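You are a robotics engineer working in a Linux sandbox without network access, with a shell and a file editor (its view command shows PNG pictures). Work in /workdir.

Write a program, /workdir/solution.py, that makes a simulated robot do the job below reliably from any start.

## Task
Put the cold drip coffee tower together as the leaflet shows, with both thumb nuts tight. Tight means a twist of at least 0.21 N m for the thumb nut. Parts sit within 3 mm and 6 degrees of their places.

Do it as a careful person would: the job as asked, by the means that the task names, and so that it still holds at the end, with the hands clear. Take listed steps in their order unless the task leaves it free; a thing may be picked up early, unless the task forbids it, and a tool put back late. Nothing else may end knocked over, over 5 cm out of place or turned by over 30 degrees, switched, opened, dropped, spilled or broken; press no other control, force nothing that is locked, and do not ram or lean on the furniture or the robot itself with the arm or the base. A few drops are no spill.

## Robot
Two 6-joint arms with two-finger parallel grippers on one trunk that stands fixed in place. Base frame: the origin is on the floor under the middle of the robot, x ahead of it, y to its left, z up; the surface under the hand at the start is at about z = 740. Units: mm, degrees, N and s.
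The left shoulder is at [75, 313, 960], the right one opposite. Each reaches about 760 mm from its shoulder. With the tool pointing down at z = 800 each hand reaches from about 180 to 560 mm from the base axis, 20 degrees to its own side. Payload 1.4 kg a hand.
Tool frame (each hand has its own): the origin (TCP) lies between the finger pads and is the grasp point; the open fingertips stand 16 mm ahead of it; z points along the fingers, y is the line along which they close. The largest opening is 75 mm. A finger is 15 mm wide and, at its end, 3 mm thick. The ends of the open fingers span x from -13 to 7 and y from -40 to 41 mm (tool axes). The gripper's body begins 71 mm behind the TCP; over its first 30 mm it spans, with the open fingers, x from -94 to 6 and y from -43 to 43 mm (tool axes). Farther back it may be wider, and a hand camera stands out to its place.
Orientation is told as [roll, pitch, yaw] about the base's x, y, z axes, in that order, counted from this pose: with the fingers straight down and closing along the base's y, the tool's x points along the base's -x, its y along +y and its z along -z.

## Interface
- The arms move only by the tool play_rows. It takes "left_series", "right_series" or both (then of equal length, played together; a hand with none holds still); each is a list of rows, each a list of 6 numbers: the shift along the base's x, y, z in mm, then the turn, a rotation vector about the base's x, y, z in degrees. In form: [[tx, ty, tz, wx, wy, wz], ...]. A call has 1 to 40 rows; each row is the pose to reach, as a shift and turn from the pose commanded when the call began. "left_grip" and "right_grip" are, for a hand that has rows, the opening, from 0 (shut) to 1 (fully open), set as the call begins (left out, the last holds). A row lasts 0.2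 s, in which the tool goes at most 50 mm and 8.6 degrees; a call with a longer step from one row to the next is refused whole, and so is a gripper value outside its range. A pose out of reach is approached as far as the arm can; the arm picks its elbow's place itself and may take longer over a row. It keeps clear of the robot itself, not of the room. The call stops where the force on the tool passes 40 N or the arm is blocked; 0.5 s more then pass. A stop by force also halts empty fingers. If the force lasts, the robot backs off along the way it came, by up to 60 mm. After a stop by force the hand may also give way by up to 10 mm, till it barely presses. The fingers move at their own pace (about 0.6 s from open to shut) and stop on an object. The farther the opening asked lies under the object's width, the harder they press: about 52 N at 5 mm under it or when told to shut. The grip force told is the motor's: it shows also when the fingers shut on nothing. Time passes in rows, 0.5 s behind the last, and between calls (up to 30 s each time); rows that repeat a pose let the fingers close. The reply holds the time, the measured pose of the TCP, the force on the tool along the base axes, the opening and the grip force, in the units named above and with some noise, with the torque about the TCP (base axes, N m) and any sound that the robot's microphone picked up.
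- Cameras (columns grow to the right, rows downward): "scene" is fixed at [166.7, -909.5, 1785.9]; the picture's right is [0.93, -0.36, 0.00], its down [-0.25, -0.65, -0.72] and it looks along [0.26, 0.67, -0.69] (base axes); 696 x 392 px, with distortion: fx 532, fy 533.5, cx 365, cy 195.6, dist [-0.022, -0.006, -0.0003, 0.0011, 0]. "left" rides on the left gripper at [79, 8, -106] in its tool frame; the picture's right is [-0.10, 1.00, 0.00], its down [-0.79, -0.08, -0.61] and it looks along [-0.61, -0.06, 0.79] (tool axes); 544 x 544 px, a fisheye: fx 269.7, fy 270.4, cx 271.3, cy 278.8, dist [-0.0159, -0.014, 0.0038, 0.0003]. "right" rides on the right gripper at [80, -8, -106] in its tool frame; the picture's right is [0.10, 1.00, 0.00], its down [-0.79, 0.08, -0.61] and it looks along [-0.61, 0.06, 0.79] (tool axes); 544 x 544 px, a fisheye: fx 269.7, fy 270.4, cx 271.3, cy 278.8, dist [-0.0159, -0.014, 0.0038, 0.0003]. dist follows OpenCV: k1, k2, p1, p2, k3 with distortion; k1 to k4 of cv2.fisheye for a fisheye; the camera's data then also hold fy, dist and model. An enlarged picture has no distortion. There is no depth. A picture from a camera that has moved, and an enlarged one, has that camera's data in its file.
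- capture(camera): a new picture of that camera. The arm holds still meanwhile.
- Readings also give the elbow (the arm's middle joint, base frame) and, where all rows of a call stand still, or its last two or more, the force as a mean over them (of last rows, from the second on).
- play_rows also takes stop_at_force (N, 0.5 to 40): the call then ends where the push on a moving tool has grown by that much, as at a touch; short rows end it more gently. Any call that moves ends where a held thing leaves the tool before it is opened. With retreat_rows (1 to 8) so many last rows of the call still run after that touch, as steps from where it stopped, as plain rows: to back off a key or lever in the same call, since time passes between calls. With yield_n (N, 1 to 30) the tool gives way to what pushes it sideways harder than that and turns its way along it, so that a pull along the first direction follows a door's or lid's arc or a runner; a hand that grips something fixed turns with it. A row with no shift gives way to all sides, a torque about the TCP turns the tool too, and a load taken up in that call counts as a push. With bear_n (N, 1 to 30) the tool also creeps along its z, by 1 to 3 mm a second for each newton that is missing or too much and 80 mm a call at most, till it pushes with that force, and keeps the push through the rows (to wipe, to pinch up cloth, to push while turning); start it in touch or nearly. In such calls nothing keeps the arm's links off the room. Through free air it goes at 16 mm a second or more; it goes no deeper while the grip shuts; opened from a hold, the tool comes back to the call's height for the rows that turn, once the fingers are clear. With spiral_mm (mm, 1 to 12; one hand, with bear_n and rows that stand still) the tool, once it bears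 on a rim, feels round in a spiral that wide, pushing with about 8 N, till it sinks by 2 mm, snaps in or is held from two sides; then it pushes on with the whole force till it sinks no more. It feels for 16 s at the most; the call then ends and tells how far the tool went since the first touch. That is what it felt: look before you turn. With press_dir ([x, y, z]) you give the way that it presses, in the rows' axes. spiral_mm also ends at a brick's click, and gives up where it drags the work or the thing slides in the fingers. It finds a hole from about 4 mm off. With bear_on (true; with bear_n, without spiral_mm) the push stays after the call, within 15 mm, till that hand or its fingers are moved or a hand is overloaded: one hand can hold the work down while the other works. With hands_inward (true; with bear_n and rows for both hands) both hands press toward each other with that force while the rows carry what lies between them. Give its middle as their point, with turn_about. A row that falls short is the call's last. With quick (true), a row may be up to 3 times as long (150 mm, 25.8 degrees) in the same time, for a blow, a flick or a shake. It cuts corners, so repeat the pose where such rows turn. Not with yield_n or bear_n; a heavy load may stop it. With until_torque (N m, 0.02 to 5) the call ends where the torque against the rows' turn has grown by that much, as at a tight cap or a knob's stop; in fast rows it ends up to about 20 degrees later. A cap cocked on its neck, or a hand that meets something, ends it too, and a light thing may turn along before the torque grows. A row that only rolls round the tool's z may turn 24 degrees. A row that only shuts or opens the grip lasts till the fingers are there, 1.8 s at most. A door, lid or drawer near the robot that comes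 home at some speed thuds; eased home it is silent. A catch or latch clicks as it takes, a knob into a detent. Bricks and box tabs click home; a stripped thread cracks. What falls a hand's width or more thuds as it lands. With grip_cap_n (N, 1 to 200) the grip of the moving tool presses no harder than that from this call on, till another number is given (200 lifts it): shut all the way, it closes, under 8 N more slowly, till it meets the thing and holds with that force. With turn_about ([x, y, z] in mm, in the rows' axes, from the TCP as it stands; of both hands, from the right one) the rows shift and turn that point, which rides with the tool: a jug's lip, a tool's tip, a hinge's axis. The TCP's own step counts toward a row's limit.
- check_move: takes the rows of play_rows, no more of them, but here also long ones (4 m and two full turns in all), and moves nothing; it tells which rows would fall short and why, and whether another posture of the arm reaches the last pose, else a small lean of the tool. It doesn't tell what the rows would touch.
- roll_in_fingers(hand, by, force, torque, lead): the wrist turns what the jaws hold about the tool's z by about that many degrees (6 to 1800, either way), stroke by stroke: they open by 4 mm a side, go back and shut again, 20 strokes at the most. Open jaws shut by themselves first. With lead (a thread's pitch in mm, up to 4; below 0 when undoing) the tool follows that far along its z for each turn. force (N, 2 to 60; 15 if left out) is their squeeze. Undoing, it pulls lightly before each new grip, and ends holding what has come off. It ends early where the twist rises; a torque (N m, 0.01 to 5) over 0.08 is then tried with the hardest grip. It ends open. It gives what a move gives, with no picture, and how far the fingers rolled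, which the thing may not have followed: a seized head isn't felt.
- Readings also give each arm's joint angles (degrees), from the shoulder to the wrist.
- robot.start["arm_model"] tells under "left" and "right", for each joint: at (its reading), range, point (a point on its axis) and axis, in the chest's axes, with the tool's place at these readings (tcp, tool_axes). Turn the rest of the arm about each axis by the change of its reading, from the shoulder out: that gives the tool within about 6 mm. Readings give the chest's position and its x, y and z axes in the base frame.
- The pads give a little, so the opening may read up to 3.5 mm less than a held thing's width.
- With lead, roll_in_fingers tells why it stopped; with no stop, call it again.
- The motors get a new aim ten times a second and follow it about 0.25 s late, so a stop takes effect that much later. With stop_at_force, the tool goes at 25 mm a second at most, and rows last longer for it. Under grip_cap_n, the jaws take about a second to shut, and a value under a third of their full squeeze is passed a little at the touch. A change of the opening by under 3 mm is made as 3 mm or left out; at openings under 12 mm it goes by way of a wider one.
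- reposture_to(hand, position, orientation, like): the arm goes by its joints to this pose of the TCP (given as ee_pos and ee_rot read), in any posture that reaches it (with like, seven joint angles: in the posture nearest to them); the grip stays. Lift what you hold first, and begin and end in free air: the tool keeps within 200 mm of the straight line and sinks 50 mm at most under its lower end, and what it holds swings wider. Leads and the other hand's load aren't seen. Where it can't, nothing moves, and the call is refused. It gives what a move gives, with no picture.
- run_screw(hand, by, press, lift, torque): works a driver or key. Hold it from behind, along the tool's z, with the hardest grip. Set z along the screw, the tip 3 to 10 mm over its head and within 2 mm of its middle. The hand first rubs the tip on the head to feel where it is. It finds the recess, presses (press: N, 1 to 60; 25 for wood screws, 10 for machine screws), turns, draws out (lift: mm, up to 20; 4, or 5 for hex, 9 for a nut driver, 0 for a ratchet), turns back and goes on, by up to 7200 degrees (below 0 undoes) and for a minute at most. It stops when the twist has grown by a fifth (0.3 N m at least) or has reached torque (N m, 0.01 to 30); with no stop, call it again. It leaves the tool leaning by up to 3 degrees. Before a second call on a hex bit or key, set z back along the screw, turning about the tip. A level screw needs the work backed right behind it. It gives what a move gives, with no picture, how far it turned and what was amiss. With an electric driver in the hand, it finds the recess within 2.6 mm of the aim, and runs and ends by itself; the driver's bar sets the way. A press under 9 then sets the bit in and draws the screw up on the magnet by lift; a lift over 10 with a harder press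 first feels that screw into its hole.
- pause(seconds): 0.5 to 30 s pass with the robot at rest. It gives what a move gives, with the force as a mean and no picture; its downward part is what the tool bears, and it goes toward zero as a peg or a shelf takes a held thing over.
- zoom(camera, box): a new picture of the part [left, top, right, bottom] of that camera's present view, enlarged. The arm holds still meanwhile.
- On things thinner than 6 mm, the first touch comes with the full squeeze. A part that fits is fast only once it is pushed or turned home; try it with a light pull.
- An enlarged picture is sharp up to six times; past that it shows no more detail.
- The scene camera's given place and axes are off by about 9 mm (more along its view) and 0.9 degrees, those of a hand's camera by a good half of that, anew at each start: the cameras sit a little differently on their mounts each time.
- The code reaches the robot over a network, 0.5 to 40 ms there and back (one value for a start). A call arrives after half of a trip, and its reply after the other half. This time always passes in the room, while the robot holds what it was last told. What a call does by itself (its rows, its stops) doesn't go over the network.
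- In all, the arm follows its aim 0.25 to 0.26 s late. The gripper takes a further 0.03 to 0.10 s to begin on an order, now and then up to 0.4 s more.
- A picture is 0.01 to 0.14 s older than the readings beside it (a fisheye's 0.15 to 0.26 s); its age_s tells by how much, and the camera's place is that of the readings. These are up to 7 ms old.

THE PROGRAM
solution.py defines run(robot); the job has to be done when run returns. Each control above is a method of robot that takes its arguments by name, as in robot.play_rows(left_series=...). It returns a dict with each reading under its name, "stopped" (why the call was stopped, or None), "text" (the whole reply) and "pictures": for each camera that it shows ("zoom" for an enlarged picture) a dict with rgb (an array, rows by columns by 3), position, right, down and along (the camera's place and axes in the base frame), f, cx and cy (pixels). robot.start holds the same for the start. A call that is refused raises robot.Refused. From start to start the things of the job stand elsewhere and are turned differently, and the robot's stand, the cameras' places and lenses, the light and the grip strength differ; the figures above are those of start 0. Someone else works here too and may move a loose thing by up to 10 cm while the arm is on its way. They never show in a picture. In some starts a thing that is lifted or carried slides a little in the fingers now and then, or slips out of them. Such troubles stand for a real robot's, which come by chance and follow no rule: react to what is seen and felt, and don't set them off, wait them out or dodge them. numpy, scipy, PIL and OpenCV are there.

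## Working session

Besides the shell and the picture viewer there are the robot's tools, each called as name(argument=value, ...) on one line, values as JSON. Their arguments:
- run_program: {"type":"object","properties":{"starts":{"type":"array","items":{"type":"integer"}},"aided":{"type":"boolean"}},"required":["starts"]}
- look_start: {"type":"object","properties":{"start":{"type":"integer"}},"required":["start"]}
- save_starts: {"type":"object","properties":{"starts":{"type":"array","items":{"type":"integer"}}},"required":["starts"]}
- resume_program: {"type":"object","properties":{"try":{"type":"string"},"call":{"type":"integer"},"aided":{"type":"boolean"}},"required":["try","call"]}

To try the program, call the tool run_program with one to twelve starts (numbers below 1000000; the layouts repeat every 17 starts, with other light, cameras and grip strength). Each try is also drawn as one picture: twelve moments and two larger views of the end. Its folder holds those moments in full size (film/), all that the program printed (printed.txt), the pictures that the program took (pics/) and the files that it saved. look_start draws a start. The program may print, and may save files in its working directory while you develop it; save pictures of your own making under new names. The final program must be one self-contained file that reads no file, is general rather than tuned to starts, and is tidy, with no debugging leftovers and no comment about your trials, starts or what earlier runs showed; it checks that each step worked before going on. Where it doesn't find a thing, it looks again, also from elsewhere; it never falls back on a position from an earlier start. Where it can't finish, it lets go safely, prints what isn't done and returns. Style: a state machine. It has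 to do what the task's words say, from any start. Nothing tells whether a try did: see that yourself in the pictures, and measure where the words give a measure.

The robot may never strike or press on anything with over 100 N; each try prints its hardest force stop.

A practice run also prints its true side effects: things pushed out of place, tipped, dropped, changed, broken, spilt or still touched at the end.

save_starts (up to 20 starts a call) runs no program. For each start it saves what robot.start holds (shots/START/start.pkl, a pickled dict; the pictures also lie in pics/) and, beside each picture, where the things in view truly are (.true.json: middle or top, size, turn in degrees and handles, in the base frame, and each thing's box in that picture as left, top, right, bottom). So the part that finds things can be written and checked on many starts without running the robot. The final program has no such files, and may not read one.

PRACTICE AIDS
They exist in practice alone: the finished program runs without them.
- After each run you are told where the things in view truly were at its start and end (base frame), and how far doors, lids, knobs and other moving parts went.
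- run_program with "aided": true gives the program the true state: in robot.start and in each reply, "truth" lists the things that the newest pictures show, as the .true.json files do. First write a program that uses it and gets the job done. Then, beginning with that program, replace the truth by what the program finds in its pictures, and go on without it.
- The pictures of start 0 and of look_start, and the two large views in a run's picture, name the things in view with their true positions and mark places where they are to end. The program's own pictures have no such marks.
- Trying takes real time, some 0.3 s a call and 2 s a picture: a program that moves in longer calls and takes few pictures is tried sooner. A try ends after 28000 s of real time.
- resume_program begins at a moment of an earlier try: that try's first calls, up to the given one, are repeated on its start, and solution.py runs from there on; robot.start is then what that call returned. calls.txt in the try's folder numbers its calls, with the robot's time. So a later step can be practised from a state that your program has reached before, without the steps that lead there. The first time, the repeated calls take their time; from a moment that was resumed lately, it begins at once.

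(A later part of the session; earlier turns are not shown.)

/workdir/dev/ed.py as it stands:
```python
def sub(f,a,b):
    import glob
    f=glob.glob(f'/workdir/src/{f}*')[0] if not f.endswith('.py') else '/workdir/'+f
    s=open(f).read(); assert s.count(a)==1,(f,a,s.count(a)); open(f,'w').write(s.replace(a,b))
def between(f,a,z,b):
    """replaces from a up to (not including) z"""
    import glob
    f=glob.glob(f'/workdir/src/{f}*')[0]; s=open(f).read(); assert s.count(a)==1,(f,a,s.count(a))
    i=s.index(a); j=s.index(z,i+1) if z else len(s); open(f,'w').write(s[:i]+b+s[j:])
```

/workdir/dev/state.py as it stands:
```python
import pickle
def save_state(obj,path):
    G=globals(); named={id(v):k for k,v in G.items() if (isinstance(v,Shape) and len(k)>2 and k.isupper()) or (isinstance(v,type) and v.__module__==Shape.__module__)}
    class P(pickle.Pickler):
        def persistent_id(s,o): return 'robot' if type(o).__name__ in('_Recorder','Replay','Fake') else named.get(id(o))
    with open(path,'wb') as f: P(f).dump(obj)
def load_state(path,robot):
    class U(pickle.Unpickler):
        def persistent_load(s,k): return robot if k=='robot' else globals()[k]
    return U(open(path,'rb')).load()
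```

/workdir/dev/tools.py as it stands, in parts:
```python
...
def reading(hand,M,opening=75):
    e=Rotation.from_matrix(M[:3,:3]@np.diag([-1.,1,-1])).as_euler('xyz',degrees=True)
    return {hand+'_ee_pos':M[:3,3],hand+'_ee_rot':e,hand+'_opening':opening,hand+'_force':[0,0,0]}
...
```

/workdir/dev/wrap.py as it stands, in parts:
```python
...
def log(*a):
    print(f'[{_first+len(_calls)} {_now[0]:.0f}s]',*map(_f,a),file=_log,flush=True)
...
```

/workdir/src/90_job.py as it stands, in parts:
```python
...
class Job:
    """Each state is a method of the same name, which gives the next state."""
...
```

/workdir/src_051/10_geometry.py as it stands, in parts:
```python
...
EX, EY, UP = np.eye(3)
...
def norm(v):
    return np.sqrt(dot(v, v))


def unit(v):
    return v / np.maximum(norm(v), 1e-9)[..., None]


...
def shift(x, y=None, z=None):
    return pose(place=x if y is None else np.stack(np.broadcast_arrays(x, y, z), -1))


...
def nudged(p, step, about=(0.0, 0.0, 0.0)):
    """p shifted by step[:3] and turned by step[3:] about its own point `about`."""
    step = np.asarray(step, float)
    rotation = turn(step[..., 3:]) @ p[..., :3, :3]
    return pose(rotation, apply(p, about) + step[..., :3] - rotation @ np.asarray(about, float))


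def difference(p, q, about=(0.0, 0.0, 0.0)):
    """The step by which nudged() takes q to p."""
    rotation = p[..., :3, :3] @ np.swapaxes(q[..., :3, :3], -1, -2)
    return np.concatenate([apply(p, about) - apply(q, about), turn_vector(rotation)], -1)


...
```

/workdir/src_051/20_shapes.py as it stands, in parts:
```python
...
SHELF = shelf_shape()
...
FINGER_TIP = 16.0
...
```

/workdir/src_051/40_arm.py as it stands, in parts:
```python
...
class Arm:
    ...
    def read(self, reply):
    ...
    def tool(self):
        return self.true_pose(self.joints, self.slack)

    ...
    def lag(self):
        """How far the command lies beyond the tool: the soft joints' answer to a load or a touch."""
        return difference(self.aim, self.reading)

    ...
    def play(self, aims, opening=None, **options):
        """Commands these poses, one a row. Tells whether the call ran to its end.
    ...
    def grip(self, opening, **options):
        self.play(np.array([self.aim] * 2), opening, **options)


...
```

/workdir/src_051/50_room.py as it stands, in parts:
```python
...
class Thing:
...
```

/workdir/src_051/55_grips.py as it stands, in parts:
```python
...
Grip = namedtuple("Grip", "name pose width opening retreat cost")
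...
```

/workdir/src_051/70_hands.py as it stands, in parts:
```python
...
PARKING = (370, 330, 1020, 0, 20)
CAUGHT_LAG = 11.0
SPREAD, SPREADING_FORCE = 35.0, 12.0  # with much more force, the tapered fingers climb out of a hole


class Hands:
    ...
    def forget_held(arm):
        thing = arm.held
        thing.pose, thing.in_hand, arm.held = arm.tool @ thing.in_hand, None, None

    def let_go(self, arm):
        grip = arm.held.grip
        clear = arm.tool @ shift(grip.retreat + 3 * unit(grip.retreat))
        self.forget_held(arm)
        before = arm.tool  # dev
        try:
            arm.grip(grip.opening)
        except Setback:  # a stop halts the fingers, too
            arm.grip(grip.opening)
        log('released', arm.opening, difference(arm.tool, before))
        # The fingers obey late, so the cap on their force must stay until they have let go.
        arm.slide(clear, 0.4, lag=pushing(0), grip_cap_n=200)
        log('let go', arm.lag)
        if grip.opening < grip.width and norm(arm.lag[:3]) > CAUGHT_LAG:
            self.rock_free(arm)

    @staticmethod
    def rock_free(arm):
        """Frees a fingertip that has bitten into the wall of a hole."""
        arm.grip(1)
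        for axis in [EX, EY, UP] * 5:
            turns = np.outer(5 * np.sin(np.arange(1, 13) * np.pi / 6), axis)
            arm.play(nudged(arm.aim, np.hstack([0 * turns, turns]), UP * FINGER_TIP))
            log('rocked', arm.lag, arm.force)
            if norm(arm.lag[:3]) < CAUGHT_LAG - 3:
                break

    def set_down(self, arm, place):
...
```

```bash
cd /workdir && python3 - <<'E'
import glob,re
import numpy as np
rows=[]
for f in sorted(glob.glob('/workdir/runs/04[4-9]_*/log.txt')+glob.glob('/workdir/runs/05[012]_*/log.txt')):
    for l in open(f):
        if 'released' in l:
            nums=re.findall(r'-?\d+\.?\d*(?:e-?\d+)?',l.split('released')[1])
            v=[float(x) for x in nums]
            if len(v)>=4 and v[0]<16: rows.append((f.split('/')[-2],v[0],float(round(np.linalg.norm(v[1:3]),1)),v[3]))
rows.sort(key=lambda r:-r[2])
for r in rows[:10]: print(r)
rows.sort(key=lambda r:-r[3])
print()
for r in rows[:6]: print(r)
E
cat runs/054*/printed.txt runs/055*/printed.txt; sed -n 912,925p runs/053_start1005/calls.txt | cut -c1-260; grep -n "def grip\b" -A32 src/*.py | head -80;  grep -n "def slide" -A28 src/*.py; grep -n "def play" -A50 src/*.py
```

```text
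('049_start60', 12.8, 2.9, -1.8)
('049_start60', 14.8, 2.9, -0.8)
('049_start85', 13.0, 2.6, -1.0)
('051_start92', 12.3, 2.2, -6.3)
('049_start60', 13.6, 2.0, -0.1)
('052_start97', 12.2, 1.9, -4.1)
('049_start60', 12.8, 1.8, -0.8)
('049_start60', 11.6, 1.7, -1.4)
('049_start60', 12.4, 1.7, 0.5)
('050_start127', 12.9, 1.7, -4.4)

('049_start60', 12.4, 1.7, 0.5)
('049_start60', 12.4, 0.3, 0.0)
('052_start101', 12.6, 0.0, 0.0)
('049_start60', 13.6, 2.0, -0.1)
('051_start96', 14.1, 0.1, -0.2)
('049_start60', 14.0, 0.7, -0.3)
start 798.0 [304.9, -14.0, 976.7] [-3.0, -35.1, -27.6] F [-0.1, -1.3, 2.5] M [-0.04, 0.06, 0.07] op 28.8 gf 0.2 None
release 799.8 [300.9, -19.8, 980.5] [-5.0, -35.6, -28.0] F [-1.5, 1.0, 1.7] M [-0.18, 0.06, -0.15] op 13.8 gf 0.1 None
again 800.7 [300.9, -19.8, 980.5] [-5.0, -35.6, -28.0] F [-1.8, 0.5, 1.2] M [-0.22, 0.01, -0.15] op 13.8 gf 0.2 None
up 802.4 [302.5, -14.9, 986.7] [-2.3, -33.2, -29.0] F [0.5, 1.1, -6.4] M [-0.14, -0.02, -0.12] op 13.8 gf 0.1 None
start 798.0 [304.9, -14.0, 976.7] [-3.0, -35.1, -27.6] F [-0.1, -1.3, 2.5] op 28.8 None
cap 799.5 [304.9, -14.0, 976.7] [-3.0, -35.1, -27.6] F [-0.2, -0.5, 1.2] op 28.8 None
close 800.3 [302.9, -18.2, 981.0] [-4.1, -35.9, -27.9] F [-0.5, 0.7, 1.5] op 22.8 stopped in row 1 (left hand): the force on the tool passed its limit at 40 N (the readings are from after the stop); the commanded pose is now the measured one
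close 801.2 [302.8, -19.0, 982.0] [-4.1, -35.9, -28.2] F [-0.3, 0.7, 0.4] op 19.6 None
close 802.1 [302.3, -20.1, 982.4] [-4.5, -35.9, -28.3] F [-1.1, 1.5, 1.3] op 16.6 None
close 803.0 [301.6, -21.6, 982.8] [-5.0, -36.2, -28.1] F [-0.2, 0.1, 1.8] op 12.7 None
rock2 806.0 [300.6, -22.5, 983.3] [-5.6, -36.0, -28.3] F [-2.0, 5.0, -2.2] op 12.7 None
rock2 808.9 [301.2, -22.1, 983.6] [-5.2, -36.0, -28.5] F [-1.9, 2.5, -1.4] op 12.7 None
rock0 811.8 [301.1, -22.1, 983.5] [-5.6, -36.1, -27.9] F [-1.4, 2.8, -1.1] op 12.7 None
rock1 814.7 [301.5, -21.7, 983.1] [-4.6, -36.4, -28.3] F [-2.6, 3.1, -0.2] op 12.7 None
rock2 817.6 [301.7, -21.6, 983.4] [-5.6, -36.1, -28.1] F [0.0, -1.6, 2.1] op 12.7 None
rock0 820.5 [300.8, -22.5, 983.4] [-5.5, -36.2, -27.8] F [-1.4, 1.9, -0.5] op 12.7 None
rock1 823.5 [301.3, -22.0, 983.1] [-4.6, -36.5, -28.4] F [-2.1, 1.7, -0.2] op 12.7 None
up 825.2 [305.1, -15.5, 1006.0] [-2.7, -35.5, -28.6] F [0.1, -0.5, -0.6] op 12.7 None
912 793.9 s play_rows
913 795.4 s play_rows
914 796.7 s play_rows
915 798.0 s play_rows
916 798.7 s play_rows
917 799.6 s play_rows
918 801.1 s play_rows
919 802.2 s play_rows
920 805.2 s play_rows
921 805.2 s capture
922 805.3 s zoom
923 805.3 s zoom
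924 805.3 s zoom
925 805.7 s zoom
src/40_arm.py:226:    def grip(self, opening, **options):
src/40_arm.py-227-        self.play(np.array([self.aim] * 2), opening, **options)
src/40_arm.py-228-
src/40_arm.py-229-
src/40_arm.py-230-class Calibration:
src/40_arm.py-231-    """Learns the arms' errors from sightings of the tower's base and of the own fingers."""
src/40_arm.py-232-
src/40_arm.py-233-    def __init__(self, arms):
src/40_arm.py-234-        self.arms, self.sightings, self.stations, self.ties = arms, [], [], []
src/40_arm.py-235-
src/40_arm.py-236-    def new_station(self, base, tie):
src/40_arm.py-237-        """The base may have come to stand somewhere else, about tie mm from its last station."""
src/40_arm.py-238-        station = np.r_[base[:2, 3], heading(base[:3, 0])]
src/40_arm.py-239-        if self.stations:
src/40_arm.py-240-            station[2] = self.stations[-1][2] + wrapped(station[2] - self.stations[-1][2])
src/40_arm.py-241-        self.stations.append(station)
src/40_arm.py-242-        self.ties.append(tie * np.array([1, 1, 0.6]))
src/40_arm.py-243-
src/40_arm.py-244-    def base(self):
src/40_arm.py-245-        return self.on_table(self.stations[-1])
src/40_arm.py-246-
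src/40_arm.py-247-    @staticmethod
src/40_arm.py-248-    def on_table(station):
src/40_arm.py-249-        return pose(hinge(station[..., 2], 2), station * [1, 1, 0] + UP * TABLE)
src/40_arm.py-250-
src/40_arm.py-251-    def add(self, view, shape, fit):
src/40_arm.py-252-        floor = ([0.4, 0.4, 0.6], 0.15) if shape is BASE else ([0.15, 0.15, 0.7], [3, 3, 1])
src/40_arm.py-253-        axes = np.kron(np.eye(2), view.camera[:3, :3])
src/40_arm.py-254-        noise = axes.T @ scatter(fit, within(*floor, view.camera[:3, :3])) @ axes
src/40_arm.py-255-        self.sightings.append((view.arm, view.joints, view.slack, shape.middle,
src/40_arm.py-256-                               len(self.stations) - 1 if shape is BASE else None,
src/40_arm.py-257-                               view.to_camera @ fit.pose, np.linalg.inv(np.linalg.cholesky(noise))))
src/40_arm.py-258-        self.solve()
src/40_arm.py:207:    def slide(self, goal, pace=0.5, **options):
src/40_arm.py-208-        return self.follow(self.line(goal), pace, **options)
src/40_arm.py-209-
src/40_arm.py-210-    def settle(self, goal, tolerance, tries=4):
src/40_arm.py-211-        """Goes to a pose and makes up for what the soft joints leave of the way; height counts less.
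src/40_arm.py-212-
src/40_arm.py-213-        Where it meets something, it stays without pressing. The lag is counted anew from there.
src/40_arm.py-214-        """
src/40_arm.py-215-        free = self.lag
src/40_arm.py-216-        for tried in range(tries):
src/40_arm.py-217-            if norm(difference(goal, self.tool) * [1, 1, 0.3, 1, 1, 1]) < tolerance * max(tried / 2.5, 1):
src/40_arm.py-218-                break
src/40_arm.py-219-            self.slide(goal, 0.35)
src/40_arm.py-220-            if norm((self.lag - free)[:3]) > TOUCHING_LAG:
src/40_arm.py-221-                log('touching', self.lag - free, difference(goal, self.tool))
src/40_arm.py-222-                self.slide(raised(self.tool, 1), 0.35, lag=free)
src/40_arm.py-223-                break
src/40_arm.py-224-        self.aim = self.reading
src/40_arm.py-225-
src/40_arm.py-226-    def grip(self, opening, **options):
src/40_arm.py-227-        self.play(np.array([self.aim] * 2), opening, **options)
src/40_arm.py-228-
src/40_arm.py-229-
src/40_arm.py-230-class Calibration:
src/40_arm.py-231-    """Learns the arms' errors from sightings of the tower's base and of the own fingers."""
src/40_arm.py-232-
src/40_arm.py-233-    def __init__(self, arms):
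src/40_arm.py-234-        self.arms, self.sightings, self.stations, self.ties = arms, [], [], []
src/40_arm.py-235-
--
src/90_job.py:232:    def slide_base(self):
src/90_job.py-233-        pull = self.mover.next_pull()
src/90_job.py-234-        if pull is None:
src/90_job.py-235-            self.leeway = self.mover.misplacement() + 0.2
src/90_job.py-236-            return State.CHOOSE
src/90_job.py-237-        self.pulls, self.leeway = self.pulls + 1, self.leeway + 0.12
src/90_job.py-238-        self.mover.pull(*pull)
src/90_job.py-239-        return State.FIND_BASE
src/90_job.py-240-
src/90_job.py-241-    def drag(self):
src/90_job.py-242-        log('drag', self.thing.middle, self.move.grip.name, self.move.goal.pose[:3, 3])
src/90_job.py-243-        self.thing.failed_grips = []
src/90_job.py-244-        self.hands.drag(self.thing, self.move)
src/90_job.py-245-        return State.CHOOSE
src/90_job.py-246-
src/90_job.py-247-    def take(self):
src/90_job.py-248-        thing, move, self.line_ups = self.thing, self.move, 0
src/90_job.py-249-        log('move', thing.shape.name, move.cost, thing.middle, thing.tilt, 'to', move.goal.pose[:3, 3],
src/90_job.py-250-            angle_between(move.goal.pose[:3, 2], UP), move.goal.then is not None)
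src/90_job.py-251-        depth = self.support.pose[2, 3] + self.step.z + self.step.entry - thing.pose[2, 3]
src/90_job.py-252-        aside = norm((thing.pose - move.goal.pose)[:2, 3])
src/90_job.py-253-        slant = 2 + abs(thing.pose[2, 0]) * ROD_X if thing.shape is SHELF else 1
src/90_job.py-254-        entered = (move.goal.then is None and slant < depth < self.step.entry + 6
src/90_job.py-255-                   and aside < (9 if thing.shape in (SLEEVE, SHELF) else 3.5))
src/90_job.py-256-        lift = 42 if thing.in_tower is None else max(depth + 15, 20)
src/90_job.py-257-        thing.failed_grips.append((move.arm, move.grip.name))
src/90_job.py-258-        self.hands.take(thing, move, 0 if entered else lift)
src/90_job.py-259-        thing.failed_grips.pop()
src/90_job.py-260-        self.on_seat = False
src/40_arm.py:149:    def play(self, aims, opening=None, **options):
src/40_arm.py-150-        """Commands these poses, one a row. Tells whether the call ran to its end.
src/40_arm.py-151-
src/40_arm.py-152-        A stop is a setback unless the options ask for one.
src/40_arm.py-153-        """
src/40_arm.py-154-        if opening is not None:
src/40_arm.py-155-            options[self.name + "_grip"] = float(np.clip(opening / FULL_OPENING, 0, 1))
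src/40_arm.py-156-            self.squeezing = opening == 0
src/40_arm.py-157-        for done in range(0, len(aims), 40):
src/40_arm.py-158-            rows = self.rows_to(aims[done:done + 40])
src/40_arm.py-159-            self.read(self.robot.play_rows(**{self.name + "_series": rows.tolist()}, **options))
src/40_arm.py-160-            self.aim = self.reading if self.stopped else nudged(self.aim, rows[-1])
src/40_arm.py-161-            if self.held and not self.has_hold:
src/40_arm.py-162-                raise Setback(f"the {self.held.shape.name} has slipped out of the fingers")
src/40_arm.py-163-            if self.stopped and "until_torque" in options:
src/40_arm.py-164-                return False
src/40_arm.py-165-            if self.stopped:
src/40_arm.py-166-                raise Setback(f"the {self.name} hand was stopped")
src/40_arm.py-167-            if norm(self.lag[:3]) > MOST_LAG:
src/40_arm.py-168-                raise Setback(f"the {self.name} hand is held back")
src/40_arm.py-169-        return True
src/40_arm.py-170-
src/40_arm.py-171-    def may_play(self, aims):
src/40_arm.py-172-        rows = self.rows_to(aims[::len(aims) // 40 + 1]).tolist()
src/40_arm.py-173-        return "fall short" not in self.robot.check_move(**{self.name + "_series": rows})["text"]
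src/40_arm.py-174-
src/40_arm.py-175-    def follow(self, path, pace=1.0, lag=None, **options):
src/40_arm.py-176-        return self.play(self.aims_along(path, pace, lag), **options)
src/40_arm.py-177-
src/40_arm.py-178-    def aims_along(self, path, pace=1.0, lag=None):
src/40_arm.py-179-        """The rows for a dense run of joint readings, keeping the lag or changing it to lag."""
src/40_arm.py-180-        path = np.vstack([self.joints, path])
src/40_arm.py-181-        poses = tool_pose(path, self.stand)
src/40_arm.py-182-        lags = np.hstack([np.tile(self.lag[:3], (len(path), 1)),
src/40_arm.py-183-                          poses[:, :3, :3] @ (self.lag[3:] @ self.reading[:3, :3])])
src/40_arm.py-184-        if lag is not None:
src/40_arm.py-185-            lags += np.linspace(0, 1, len(path))[:, None] * (lag - lags)
src/40_arm.py-186-        poses = nudged(poses, lags)
src/40_arm.py-187-        steps = difference(poses[1:], poses[:-1])
src/40_arm.py-188-        cost = np.max([norm(steps[:, :3]) / 42, norm(steps[:, 3:]) / 7.5,
src/40_arm.py-189-                       np.abs(np.diff(path, axis=0)).max(1) / 9], 0)
src/40_arm.py-190-        done = np.r_[0, np.cumsum(cost + 1e-6)] / pace
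src/40_arm.py-191-        count = int(done[-1] + 3) if done[-1] > 0.5 else 1
src/40_arm.py-192-        speed = np.minimum(np.minimum(np.arange(count) + 1, count - np.arange(count)), 3)
src/40_arm.py-193-        times = np.r_[np.cumsum(speed), speed.sum()] * done[-1] / speed.sum()
src/40_arm.py-194-        at = np.interp(times, done, np.arange(len(path)))
src/40_arm.py-195-        before = np.minimum(at.astype(int), len(path) - 2)
src/40_arm.py-196-        return nudged(poses[before], steps[before] * (at - before)[:, None])
src/40_arm.py-197-
src/40_arm.py-198-    def line(self, goal, start=None):
src/40_arm.py-199-        """The joint readings along a straight way."""
```

```bash
cd /workdir && cp -r src src_053 && python3 - <<'E'
exec(open('/workdir/dev/ed.py').read())
sub('70','''        grip = arm.held.grip
        clear = arm.tool @ shift(grip.retreat + 3 * unit(grip.retreat))
        self.forget_held(arm)
        before = arm.tool  # dev
        try:
            arm.grip(grip.opening)
        except Setback:  # a stop halts the fingers, too
            arm.grip(grip.opening)
        log('released', arm.opening, difference(arm.tool, before))
''','''        grip, before = arm.held.grip, arm.tool
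        clear = before @ shift(grip.retreat + 3 * unit(grip.retreat))
        in_hole = grip.opening < grip.width
        self.forget_held(arm)
        try:
            arm.grip(grip.opening)
        except Setback:  # a stop halts the fingers, too
            arm.grip(grip.opening)
        log('released', arm.opening, difference(arm.tool, before))
        # A fingertip that sticks in the hole pulls the hand along as the fingers close.
        if in_hole and norm((arm.tool - before)[:2, 3]) > CAUGHT_SHIFT:
            for axis in [EX, EY, UP] * 2:
                self.rock(arm, axis)
''')
sub('70','''        if grip.opening < grip.width and norm(arm.lag[:3]) > CAUGHT_LAG:
            self.rock_free(arm)

    @staticmethod
    def rock_free(arm):
        """Frees a fingertip that has bitten into the wall of a hole."""
        arm.grip(1)
        for axis in [EX, EY, UP] * 5:
            turns = np.outer(5 * np.sin(np.arange(1, 13) * np.pi / 6), axis)
            arm.play(nudged(arm.aim, np.hstack([0 * turns, turns]), UP * FINGER_TIP))
            log('rocked', arm.lag, arm.force)
            if norm(arm.lag[:3]) < CAUGHT_LAG - 3:
                break
''','''        if in_hole and norm(arm.lag[:3]) > CAUGHT_LAG:
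            self.rock_free(arm)

    @staticmethod
    def rock(arm, axis):
        """Tilts the hand to and fro about its fingertips."""
        turns = np.outer(5 * np.sin(np.arange(1, 13) * np.pi / 6), axis)
        arm.play(nudged(arm.aim, np.hstack([0 * turns, turns]), UP * FINGER_TIP))
        log('rocked', arm.lag, arm.force)

    def rock_free(self, arm):
        """Frees a fingertip that has bitten into the wall of a hole."""
        arm.grip(1)
        for axis in [EX, EY, UP] * 5:
            self.rock(arm, axis)
            if norm(arm.lag[:3]) < CAUGHT_LAG - 3:
                break
''')
sub('70','CAUGHT_LAG = 11.0\n','CAUGHT_LAG = 11.0\nCAUGHT_SHIFT = 4.5\n')
E
sed -n 1,30p src/70_hands.py; grep -n "def forget_held" -A12 src/70_hands.py; grep -n "class Job" -A40 src/90_job.py; grep -n "class Thing" -A30 src/*.py; cat dev/mk.sh; cat dev/x7.py; grep -n "def has_hold" -B2 -A10 src/40_arm.py
```

```text
# ----------------------------------------------------------------------------------------------
# Handling: taking a thing, lining it up over its place, and letting it down.
# ----------------------------------------------------------------------------------------------

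def pushing(depth):
    """The lag with which the hand bears down lightly."""
    return np.array([0, 0, -depth, 0, 0, 0.0])


def stance(arm, x, y, z, course, pitch):
    """A pose on the arm's own side, given as for the left arm."""
    return pose(facing(course * arm.side, pitch), [x, y * arm.side, z])


PARKING = (370, 330, 1020, 0, 20)
CAUGHT_LAG = 11.0
CAUGHT_SHIFT = 4.5
SPREAD, SPREADING_FORCE = 35.0, 12.0  # with much more force, the tapered fingers climb out of a hole


class Hands:
    def __init__(self, room, eyes):
        self.room, self.eyes = room, eyes

    def get_clear(self, arm, narrow):
        """Draws the empty hand back while anything is beside its fingers, or would be as they close."""
        spaces = [Space(self.room, arm, opening) for opening in spaced(narrow, arm.opening + 1, 15)]
        for _ in range(3):
            joints = arm.solve(np.array([arm.tool, drawn_back(arm.tool, 22)]))
            here, there = np.min([space.gaps(joints) for space in spaces], 0)
215:    def forget_held(arm):
216-        thing = arm.held
217-        thing.pose, thing.in_hand, arm.held = arm.tool @ thing.in_hand, None, None
218-
219-    def let_go(self, arm):
220-        grip, before = arm.held.grip, arm.tool
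221-        clear = before @ shift(grip.retreat + 3 * unit(grip.retreat))
222-        in_hole = grip.opening < grip.width
223-        self.forget_held(arm)
224-        try:
225-            arm.grip(grip.opening)
226-        except Setback:  # a stop halts the fingers, too
227-            arm.grip(grip.opening)
49:class Job:
50-    """Each state is a method of the same name, which gives the next state."""
51-
52-    def __init__(self, robot):
53-        self.robot, self.arms = robot, [Arm(robot, "left"), Arm(robot, "right")]
54-        self.room = Room(self.arms)
55-        self.eyes, self.planner = Eyes(self.room), Planner(self.room)
56-        self.hands = Hands(self.room, self.eyes)
57-        self.mover, self.turner = BaseMover(self.room, self.hands), NutTurner(self.room, self.hands)
58-        self.state, self.trouble, self.tower = State.SURVEY, None, [self.room.base]
59-        self.pulls, self.leeway = 0, 1.0
60-        self.begin_step()
61-
62-    def begin_step(self):
63-        self.thing = self.move = self.offset = self.place = None
64-        self.on_seat = self.in_doubt = self.resisted = self.tight = False
65-        self.setbacks = self.moves = self.searches = self.line_ups = self.insertions = self.strokes = 0
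66-        self.watchers = []
67-
68-    def run(self):
69-        while self.state is not State.END:
70-            log('--', self.state.name)
71-            checkpoint(self)
72-            try:
73-                self.state = getattr(self, self.state.name.lower())()
74-            except Exception as trouble:  # whatever it is, the hands must still be brought to safety
75-                log('SETBACK', repr(trouble), traceback.format_exc() if not isinstance(trouble, Setback) else '')
76-                self.trouble, self.setbacks = trouble, self.setbacks + 1
77-                self.state = {State.GIVE_UP: State.FINISH, State.FINISH: State.END}.get(
78-                    self.state, State.RECOVER if self.setbacks <= MOST_SETBACKS else State.GIVE_UP)
79-        for step in STEPS[len(self.tower) - 1:]:
80-            print(f"Not done: {step.shape.name} ({self.trouble})")
81-
82-    @property
83-    def step(self):
84-        return STEPS[len(self.tower) - 1]
85-
86-    @property
87-    def support(self):
88-        return [thing for thing in self.tower if thing.shape is self.step.support][-1]
89-
src/50_room.py:10:class Thing:
src/50_room.py-11-    def __init__(self, shape, place=None):
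src/50_room.py-12-        self.shape, self.pose = shape, place
src/50_room.py-13-        self.lost, self.fitted = place is None, False
src/50_room.py-14-        self.in_hand = self.in_tower = self.grip = None
src/50_room.py-15-        self.failed_grips = []
src/50_room.py-16-
src/50_room.py-17-    @property
src/50_room.py-18-    def middle(self):
src/50_room.py-19-        return apply(self.pose, self.shape.middle)
src/50_room.py-20-
src/50_room.py-21-    @property
src/50_room.py-22-    def tilt(self):
src/50_room.py-23-        return angle_between(self.pose[:3, 2], UP)
src/50_room.py-24-
src/50_room.py-25-
src/50_room.py-26-def segment_distance(points, start, end):
src/50_room.py-27-    """From each of the points to each of the segments: an array of segments by points."""
src/50_room.py-28-    way, length = unit(end - start), norm(end - start)[:, None]
src/50_room.py-29-    along = way @ points.T - dot(way, start)[:, None]
src/50_room.py-30-    square = dot(points, points) - 2 * start @ points.T + dot(start, start)[:, None]
src/50_room.py-31-    past = along - np.clip(along, 0, length)
src/50_room.py-32-    return np.sqrt(np.maximum(square - along ** 2 + past ** 2, 0))
src/50_room.py-33-
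src/50_room.py-34-
src/50_room.py-35-class Room:
src/50_room.py-36-    def __init__(self, arms):
src/50_room.py-37-        self.arms, self.base, self.boards = arms, Thing(BASE), []
src/50_room.py-38-        self.things = [self.base] + [Thing(shape) for shape in PARTS]
src/50_room.py-39-        self.random = np.random.default_rng(0)
src/50_room.py-40-        arms[0].twin, arms[1].twin = arms[::-1]
#!/bin/bash
# dev build: all modules + given files + recording wrapper
cd /workdir; (for f in src/*.py "$@"; do cat $f; echo; echo; done; cat dev/state.py dev/wrap.py) > solution.py; python3 -c "import ast;ast.parse(open('solution.py').read())"
RESUME=None
def run(robot):
    job=load_state(RESUME,robot) if RESUME else Job(robot)
    job.run()
136-
137-    @property
138:    def has_hold(self):
139-        return -7 < self.opening - self.held.grip.width < 6
140-
141-    def rows_to(self, aims):
142-        """The rows for these poses. Their turns go on smoothly past half a turn."""
143-        rows = difference(aims, self.aim)
144-        for before, row in zip(rows[:, 3:], rows[1:, 3:]):
145-            if norm(row - before) > 200:
146-                row -= 360 * unit(row)
147-        return rows.round(3)
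148-
```

```bash
cd /workdir && cat > dev/x11.py <<'E'
def run(robot):
    job=Job(robot); arm=job.arms[0]
    thing=Thing(SHELF); thing.in_hand=np.eye(4)
    thing.grip=Grip((0,34),np.eye(4),26.5,13.0,arm.tool[:3,:3].T@UP*22,0)
    arm.held=thing
    print('start',arm.reading[:3,3].round(1),arm.opening)
    job.hands.let_go(arm)
    print('end',arm.reading[:3,3].round(1),arm.opening,arm.lag.round(1))
E
bash dev/mk.sh dev/x11.py
```

```text
(no output)
```

resume_program(try="053_start1005", call=915)

```text
start 1005: the program ran to its end; ended at 798 s after 0 calls; force stops 0; side effects: drip shelf1 is still touched; picture: runs/057_start1005/film.png
truly, at the start (base frame, mm): dripper base middle [476.0, -4.0, 853.0], turned 2.0 degrees; pillar sleeve middle [447.0, 330.0, 791.0], turned -86.0 degrees; pillar sleeve middle [468.0, -272.0, 791.0], turned -91.0 degrees; dripper shelf middle [664.0, 305.0, 754.0], turned -66.0 degrees; pillar sleeve middle [453.0, 260.0, 791.0], turned -86.0 degrees; pillar sleeve middle [470.0, -202.0, 791.0], turned -91.0 degrees; dripper shelf middle [537.0, 166.0, 754.0], turned 88.0 degrees; small carafe middle [531.0, -115.0, 781.0], turned -10.0 degrees; filter cup middle [746.0, -234.0, 766.0], turned -76.0 degrees; coffee sieve middle [429.0, -327.0, 769.0], turned -176.0 degrees; dripper tank middle [697.0, -131.0, 789.0], turned 62.0 degrees; knobbed lid middle [572.0, -225.0, 763.0], turned -99.0 degrees; thumb nut middle [516.0, 401.0, 748.0], turned 78.0 degrees; thumb nut middle [445.0, -152.0, 756.0], turned 7.0 degrees; dripper frame board middle [552.0, 267.0, 753.0], turned -86.0 degrees; tea towel middle [152.0, -800.0, 880.0], its own corners [[-63.0, -642.0, 880.0], [-66.0, -942.0,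 881.0], [357.0, -951.0, 880.0], [359.0, -651.0, 880.0]], 100% lying open
truly, at the end (base frame, mm): dripper base middle [311.0, -5.0, 853.0], turned -89.0 degrees; pillar sleeve middle [314.0, -77.0, 903.0], turned -134.0 degrees; pillar sleeve middle [310.0, 67.0, 805.0], turned -50.0 degrees; dripper shelf middle [312.0, -5.0, 952.0], turned -89.0 degrees; pillar sleeve middle [310.0, 67.0, 903.0], turned -127.0 degrees; pillar sleeve middle [313.0, -77.0, 805.0], turned -22.0 degrees; dripper shelf middle [312.0, -4.0, 854.0], turned 91.0 degrees; small carafe middle [311.0, -5.0, 795.0], turned -23.0 degrees; filter cup middle [312.0, -3.0, 866.0], turned -24.0 degrees; coffee sieve middle [312.0, -2.0, 888.0], turned -103.0 degrees; dripper tank middle [697.0, -131.0, 789.0], turned 62.0 degrees; knobbed lid middle [396.0, -437.0, 756.0], turned -124.0 degrees; thumb nut middle [516.0, 401.0, 748.0], turned 78.0 degrees; thumb nut middle [445.0, -151.0, 756.0], turned 7.0 degrees; dripper cup board middle [570.0, -205.0, 753.0], turned -92.0 degrees; dripper frame board middle [552.0, 267.0, 753.0], turned -86.0 degrees
KeyError: 'left'
```

```bash
cd /workdir && grep -n "robot.start" src/*.py; sed -n '/^class Arm/,/def has_hold/p' src/40_arm.py | head -70
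```

```text
src/40_arm.py:89:        self.read(robot.start)
src/40_arm.py:91:        self.mount = inverse(self.reading) @ Picture(robot.start["pictures"][name]).told
class Arm:
    """One arm. Poses are where the tool truly is; the readings are corrected by self.errors."""

    def __init__(self, robot, name):
        self.robot, self.name, self.side = robot, name, 1 if name == "left" else -1
        self.stand = np.array([60.0, 300.0 * self.side, 960.0])
        self.errors = USUAL_ERRORS.copy()
        self.joints, self.slack = None, np.zeros(6)
        self.held, self.twin, self.squeezing = None, None, False
        self.claims = []  # poses that the hand is about to pass, for the other arm to keep clear of
        self.read(robot.start)
        self.aim = self.reading
        self.mount = inverse(self.reading) @ Picture(robot.start["pictures"][name]).told

    def note(self, reading):
        """Keeps a reading of the tool's pose, and which way each joint took up its play last."""
        joints = joints_for(reading, self.stand)
        if self.joints is not None:
            self.slack = np.clip(self.slack + (joints - self.joints) / 0.15, -1, 1)
        self.reading, self.joints = reading, joints

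    def read(self, reply):
        roll, pitch, yaw = reply[self.name + "_ee_rot"]
        self.note(pose(facing(yaw, -pitch, roll), reply[self.name + "_ee_pos"]))
        self.opening = reply[self.name + "_opening"]
        self.moment = np.array(reply[self.name + "_moment"])
        self.force = np.array(reply[self.name + "_force"])  # dev
        self.stopped = reply.get("stopped") or f"{self.name} hand out of reach" in reply["text"]
        return reply

    def joint_errors(self, joints, slack, errors):
        points, _ = links(joints, np.zeros(3))
        levers = np.stack([norm((points[3] - p)[..., :2]) for p in points[:3]], -1)
        sag = errors[..., SAG] * (levers / [300, 250, 74] - 1)
        return errors[..., OFFSET] + errors[..., PLAY] * slack + sag @ np.eye(6)[1:4]

    def true_pose(self, joints, slack=0.0, errors=None):
        errors = self.errors if errors is None else errors
        return tool_pose(joints + self.joint_errors(joints, slack, errors),
                         self.stand + errors[..., STAND])

    def true_mount(self, errors=None):
        return nudged(self.mount, (self.errors if errors is None else errors)[..., MOUNT])

    def solve(self, tool, slack=0.0):
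        """The joint readings at which the tool truly has this pose."""
        joints = joints_for(tool, self.stand + self.errors[STAND])
        return joints - self.joint_errors(joints, slack, self.errors)

    @property
    def tool(self):
        return self.true_pose(self.joints, self.slack)

    @property
    def lag(self):
        """How far the command lies beyond the tool: the soft joints' answer to a load or a touch."""
        return difference(self.aim, self.reading)

    @property
    def has_hold(self):
```

```bash
cd /workdir && sed -i 's/^    job=Job(robot); arm=job.arms\[0\]/    robot.start["pictures"]={n:robot.capture(camera=n)["pictures"][n] for n in ("left","right","scene")}\n    job=Job(robot); arm=job.arms[0]/' dev/x11.py && bash dev/mk.sh dev/x11.py
```

```text
(no output)
```

resume_program(try="053_start1005", call=915)

```text
start 1005: the program ran to its end; ended at 829 s after 15 calls; force stops 0; side effects: none; picture: runs/058_start1005/film.png
truly, at the start (base frame, mm): dripper base middle [476.0, -4.0, 853.0], turned 2.0 degrees; pillar sleeve middle [447.0, 330.0, 791.0], turned -86.0 degrees; pillar sleeve middle [468.0, -272.0, 791.0], turned -91.0 degrees; dripper shelf middle [664.0, 305.0, 754.0], turned -66.0 degrees; pillar sleeve middle [453.0, 260.0, 791.0], turned -86.0 degrees; pillar sleeve middle [470.0, -202.0, 791.0], turned -91.0 degrees; dripper shelf middle [537.0, 166.0, 754.0], turned 88.0 degrees; small carafe middle [531.0, -115.0, 781.0], turned -10.0 degrees; filter cup middle [746.0, -234.0, 766.0], turned -76.0 degrees; coffee sieve middle [429.0, -327.0, 769.0], turned -176.0 degrees; dripper tank middle [697.0, -131.0, 789.0], turned 62.0 degrees; knobbed lid middle [572.0, -225.0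, 763.0], turned -99.0 degrees; thumb nut middle [516.0, 401.0, 748.0], turned 78.0 degrees; thumb nut middle [445.0, -152.0, 756.0], turned 7.0 degrees; dripper frame board middle [552.0, 267.0, 753.0], turned -86.0 degrees; tea towel middle [152.0, -800.0, 880.0], its own corners [[-63.0, -642.0, 880.0], [-66.0, -942.0, 881.0], [357.0, -951.0, 880.0], [359.0, -651.0, 880.0]], 100% lying open
truly, at the end (base frame, mm): dripper base middle [316.0, 2.0, 853.0], turned -79.0 degrees; pillar sleeve middle [330.0, -68.0, 903.0], turned -126.0 degrees; pillar sleeve middle [303.0, 73.0, 805.0], turned -41.0 degrees; dripper shelf middle [316.0, 3.0, 952.0], turned -79.0 degrees; pillar sleeve middle [303.0, 73.0, 903.0], turned -114.0 degrees; pillar sleeve middle [330.0, -68.0, 805.0], turned -12.0 degrees; dripper shelf middle [316.0, 2.0, 854.0], turned 101.0 degrees; small carafe middle [317.0, 2.0, 795.0], turned -14.0 degrees; filter cup middle [316.0, 3.0, 866.0], turned -14.0 degrees; coffee sieve middle [315.0, 3.0, 888.0], turned -94.0 degrees; dripper tank middle [697.0, -131.0, 789.0], turned 62.0 degrees; knobbed lid middle [396.0, -437.0, 756.0], turned -124.0 degrees; thumb nut middle [516.0, 401.0, 748.0], turned 78.0 degrees; thumb nut middle [445.0, -151.0, 756.0], turned 7.0 degrees; dripper cup board middle [570.0, -205.0, 753.0], turned -92.0 degrees; dripper frame board middle [552.0, 267.0, 753.0], turned -86.0 degrees
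start [304.9 -14.  976.7] 28.8
end [304.9 -12.2 996. ] 0.0 [ 0.8 -1.2  5.7 -0.2  0.1  0.7]
```

```bash
cd /workdir && cat runs/058_start1005/log.txt; cat runs/056_start1005/solution.py | tail -40
```

```text
[4 800s] released 13.8 [-3.  -5.3  3.7 -1.6  0.3 -1.4]
[5 803s] rocked [ 4.1  6.1 -3.6  2.  -0.5  1.7] [-1.8  4.   1.8]
[6 806s] rocked [ 4.   6.2 -2.   1.3  0.2  1.6] [-2.   3.2  0.1]
[7 808s] rocked [ 3.8  6.2 -2.5  1.6 -0.5  2.1] [-1.7  2.6  1. ]
[8 811s] rocked [ 4.3  6.2 -3.4  1.9 -0.3  1.7] [-2.2  3.   0.7]
[9 814s] rocked [ 4.   5.6 -2.2  1.3  0.1  1.7] [-3.7  2.5  0.1]
[10 817s] rocked [ 4.2  5.9 -2.4  1.6 -0.4  2. ] [ 0.4 -1.5  3.5]
[11 819s] let go [ 3.2  2.  15.4 -0.4 -0.8  1.4]
[13 823s] rocked [ 0.3  3.7 15.2  0.1 -1.   0.7] [ 1.   0.2 -0.4]
[14 826s] rocked [ 0.3  4.8 15.3 -0.4 -0.6  0.6] [-0.7  1.7 -2.9]
[15 829s] rocked [ 0.8 -1.2  5.7 -0.2  0.1  0.7] [-0.6  1.4 -0.6]
import numpy as np
def show(tag,r):
    print(tag,r['left_ee_pos'],'F',r['left_force'],'op',r['left_opening'],bool(r.get('stopped'))); return r
def run(robot):
    show('start',robot.start); Z=[[0]*6]
    if show('release',robot.play_rows(left_series=Z*2,left_grip=13/75))['stopped']: show('again',robot.play_rows(left_series=Z*2,left_grip=13/75))
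    for k,ax in enumerate([0,1,2]*2):
        rows=np.zeros((12,6)); rows[:,3+ax]=5*np.sin(np.arange(1,13)*np.pi/6)
        show(f'rock{ax}',robot.play_rows(left_series=rows.round(3).tolist()))
    show('up',robot.play_rows(left_series=[[0,0,5*i,0,0,0] for i in range(1,7)]))
```

```bash
cd /workdir && python3 - <<'E'
exec(open('/workdir/dev/ed.py').read())
sub('70','''            for axis in [EX, EY, UP] * 2:
                self.rock(arm, axis)
''','''            arm.aim = arm.reading
            for axis in [EX, EY, UP] * 2:
                self.rock(arm, axis, 0)
''')
sub('70','''    def rock(arm, axis):
        """Tilts the hand to and fro about its fingertips."""''','''    def rock(arm, axis, ahead):
        """Tilts the hand to and fro about a point so far ahead of the tool's origin."""''')
sub('70','''np.hstack([0 * turns, turns]), UP * FINGER_TIP))''','''np.hstack([0 * turns, turns]), UP * ahead))''')
sub('70','''            self.rock(arm, axis)
            if norm''','''            self.rock(arm, axis, FINGER_TIP)
            if norm''')
E
bash dev/mk.sh dev/x11.py
```

```text
(no output)
```

resume_program(try="053_start1005", call=915)

```text
start 1005: the program ran to its end; ended at 864 s after 27 calls; force stops 0; side effects: none; picture: runs/059_start1005/film.png
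truly, at the start (base frame, mm): dripper base middle [476.0, -4.0, 853.0], turned 2.0 degrees; pillar sleeve middle [447.0, 330.0, 791.0], turned -86.0 degrees; pillar sleeve middle [468.0, -272.0, 791.0], turned -91.0 degrees; dripper shelf middle [664.0, 305.0, 754.0], turned -66.0 degrees; pillar sleeve middle [453.0, 260.0, 791.0], turned -86.0 degrees; pillar sleeve middle [470.0, -202.0, 791.0], turned -91.0 degrees; dripper shelf middle [537.0, 166.0, 754.0], turned 88.0 degrees; small carafe middle [531.0, -115.0, 781.0], turned -10.0 degrees; filter cup middle [746.0, -234.0, 766.0], turned -76.0 degrees; coffee sieve middle [429.0, -327.0, 769.0], turned -176.0 degrees; dripper tank middle [697.0, -131.0, 789.0], turned 62.0 degrees; knobbed lid middle [572.0, -225.0, 763.0], turned -99.0 degrees; thumb nut middle [516.0, 401.0, 748.0], turned 78.0 degrees; thumb nut middle [445.0, -152.0, 756.0], turned 7.0 degrees; dripper frame board middle [552.0, 267.0, 753.0], turned -86.0 degrees; tea towel middle [152.0, -800.0, 880.0], its own corners [[-63.0, -642.0, 880.0], [-66.0, -942.0, 881.0], [357.0, -951.0, 880.0], [359.0, -651.0, 880.0]], 100% lying open
truly, at the end (base frame, mm): dripper base middle [318.0, 1.0, 853.0], turned -79.0 degrees; pillar sleeve middle [332.0, -69.0, 903.0], turned -125.0 degrees; pillar sleeve middle [304.0, 72.0, 805.0], turned -41.0 degrees; dripper shelf middle [318.0, 1.0, 952.0], turned -79.0 degrees; pillar sleeve middle [304.0, 72.0, 903.0], turned -114.0 degrees; pillar sleeve middle [332.0, -70.0, 805.0], turned -12.0 degrees; dripper shelf middle [318.0, 1.0, 854.0], turned 101.0 degrees; small carafe middle [318.0, 1.0, 795.0], turned -14.0 degrees; filter cup middle [318.0, 0.0, 866.0], turned -14.0 degrees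; coffee sieve middle [319.0, -1.0, 888.0], turned -93.0 degrees; dripper tank middle [697.0, -131.0, 789.0], turned 62.0 degrees; knobbed lid middle [396.0, -437.0, 756.0], turned -124.0 degrees; thumb nut middle [516.0, 401.0, 748.0], turned 78.0 degrees; thumb nut middle [445.0, -151.0, 756.0], turned 7.0 degrees; dripper cup board middle [570.0, -205.0, 753.0], turned -92.0 degrees; dripper frame board middle [552.0, 267.0, 753.0], turned -86.0 degrees
start [304.9 -14.  976.7] 28.8
end [309.1  -6.1 993.6] 0.0 [-3.4 -7.3  8.1 -2.   0.  -1.3]
```

```bash
cd /workdir && cat runs/059_start1005/log.txt
```

```text
[4 800s] released 13.8 [-3.  -5.3  3.7 -1.6  0.3 -1.4]
[5 803s] rocked [ 0.3  0.2 -0.1  0.3 -0.   0.2] [-1.2  3.3  2.1]
[6 806s] rocked [ 0.2  0.3  1.5 -0.5  0.5 -0. ] [-1.5  2.2  0.8]
[7 808s] rocked [-0.1  0.2  1.4 -0.3 -0.2  0.7] [-1.9  2.8  0.8]
[8 811s] rocked [ 0.3  0.   0.5  0.4 -0.1  0.1] [-2.2  2.5 -0.3]
[9 814s] rocked [ 0.1 -0.2  1.  -0.1  0.4  0.1] [-2.6  2.5  0.6]
[10 817s] rocked [-0.1 -0.2  1.2  0.   0.1  0.5] [-1.4  1.6  1.2]
[11 819s] let go [-0.6  2.  16.5 -0.7 -0.9  0.5]
[13 823s] rocked [-0.6  4.7 14.8 -0.  -1.  -0.1] [ 1.6 -0.9 -0.7]
[14 826s] rocked [-1.1  4.5 14.9 -0.4 -0.3 -0.1] [-0.2 -2.6 -0.2]
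[15 829s] rocked [-2.9 -6.7  8.4 -2.   0.2 -1. ] [ 1.8 -1.7  1.4]
[16 832s] rocked [-3.1 -6.8  8.4 -1.9 -0.1 -1.1] [-1.2  1.7 -1. ]
[17 834s] rocked [-2.4 -7.5  8.3 -2.1  0.4 -0.9] [-2.1  3.1 -2. ]
[18 837s] rocked [-3.2 -7.5  8.3 -2.1  0.2 -1. ] [ 0.8 -0.2 -0.2]
[19 840s] rocked [-3.6 -6.8  8.4 -1.8 -0.  -1.2] [-1.1  0.1  0.3]
[20 843s] rocked [-2.8 -6.8  8.6 -2.3  0.3 -0.9] [-1.5  3.4 -1.8]
[21 846s] rocked [-3.9 -7.   8.1 -2.   0.2 -1.2] [0.1 0.4 1.1]
[22 849s] rocked [-2.5 -7.1  8.1 -1.9  0.4 -1.2] [-0.9  2.6 -1.1]
[23 852s] rocked [-2.7 -6.7  7.8 -2.1  0.3 -1.2] [-1.   0.3 -0.9]
[24 855s] rocked [-3.7 -7.4  8.3 -2.   0.2 -1.1] [ 0.8 -0.2  0. ]
[25 858s] rocked [-2.5 -7.   8.  -1.8  0.3 -1.1] [-0.8  2.6 -2.6]
[26 861s] rocked [-2.7 -6.   8.5 -2.2  0.8 -0.9] [-1.5  1.3 -1.2]
[27 864s] rocked [-3.4 -7.3  8.1 -2.   0.  -1.3] [-1.4  2.6 -1.6]
```

```bash
cd /workdir && rm -r src && cp -r src_053 src && python3 dev/final.py && md5sum solution.py final_053.py
```

```text
undefined set()
never used set() set() set() set()
3043 lines; 0 over 110
70b3df1ab452e058c6386e0c59ea71c5  solution.py
70b3df1ab452e058c6386e0c59ea71c5  final_053.py
```

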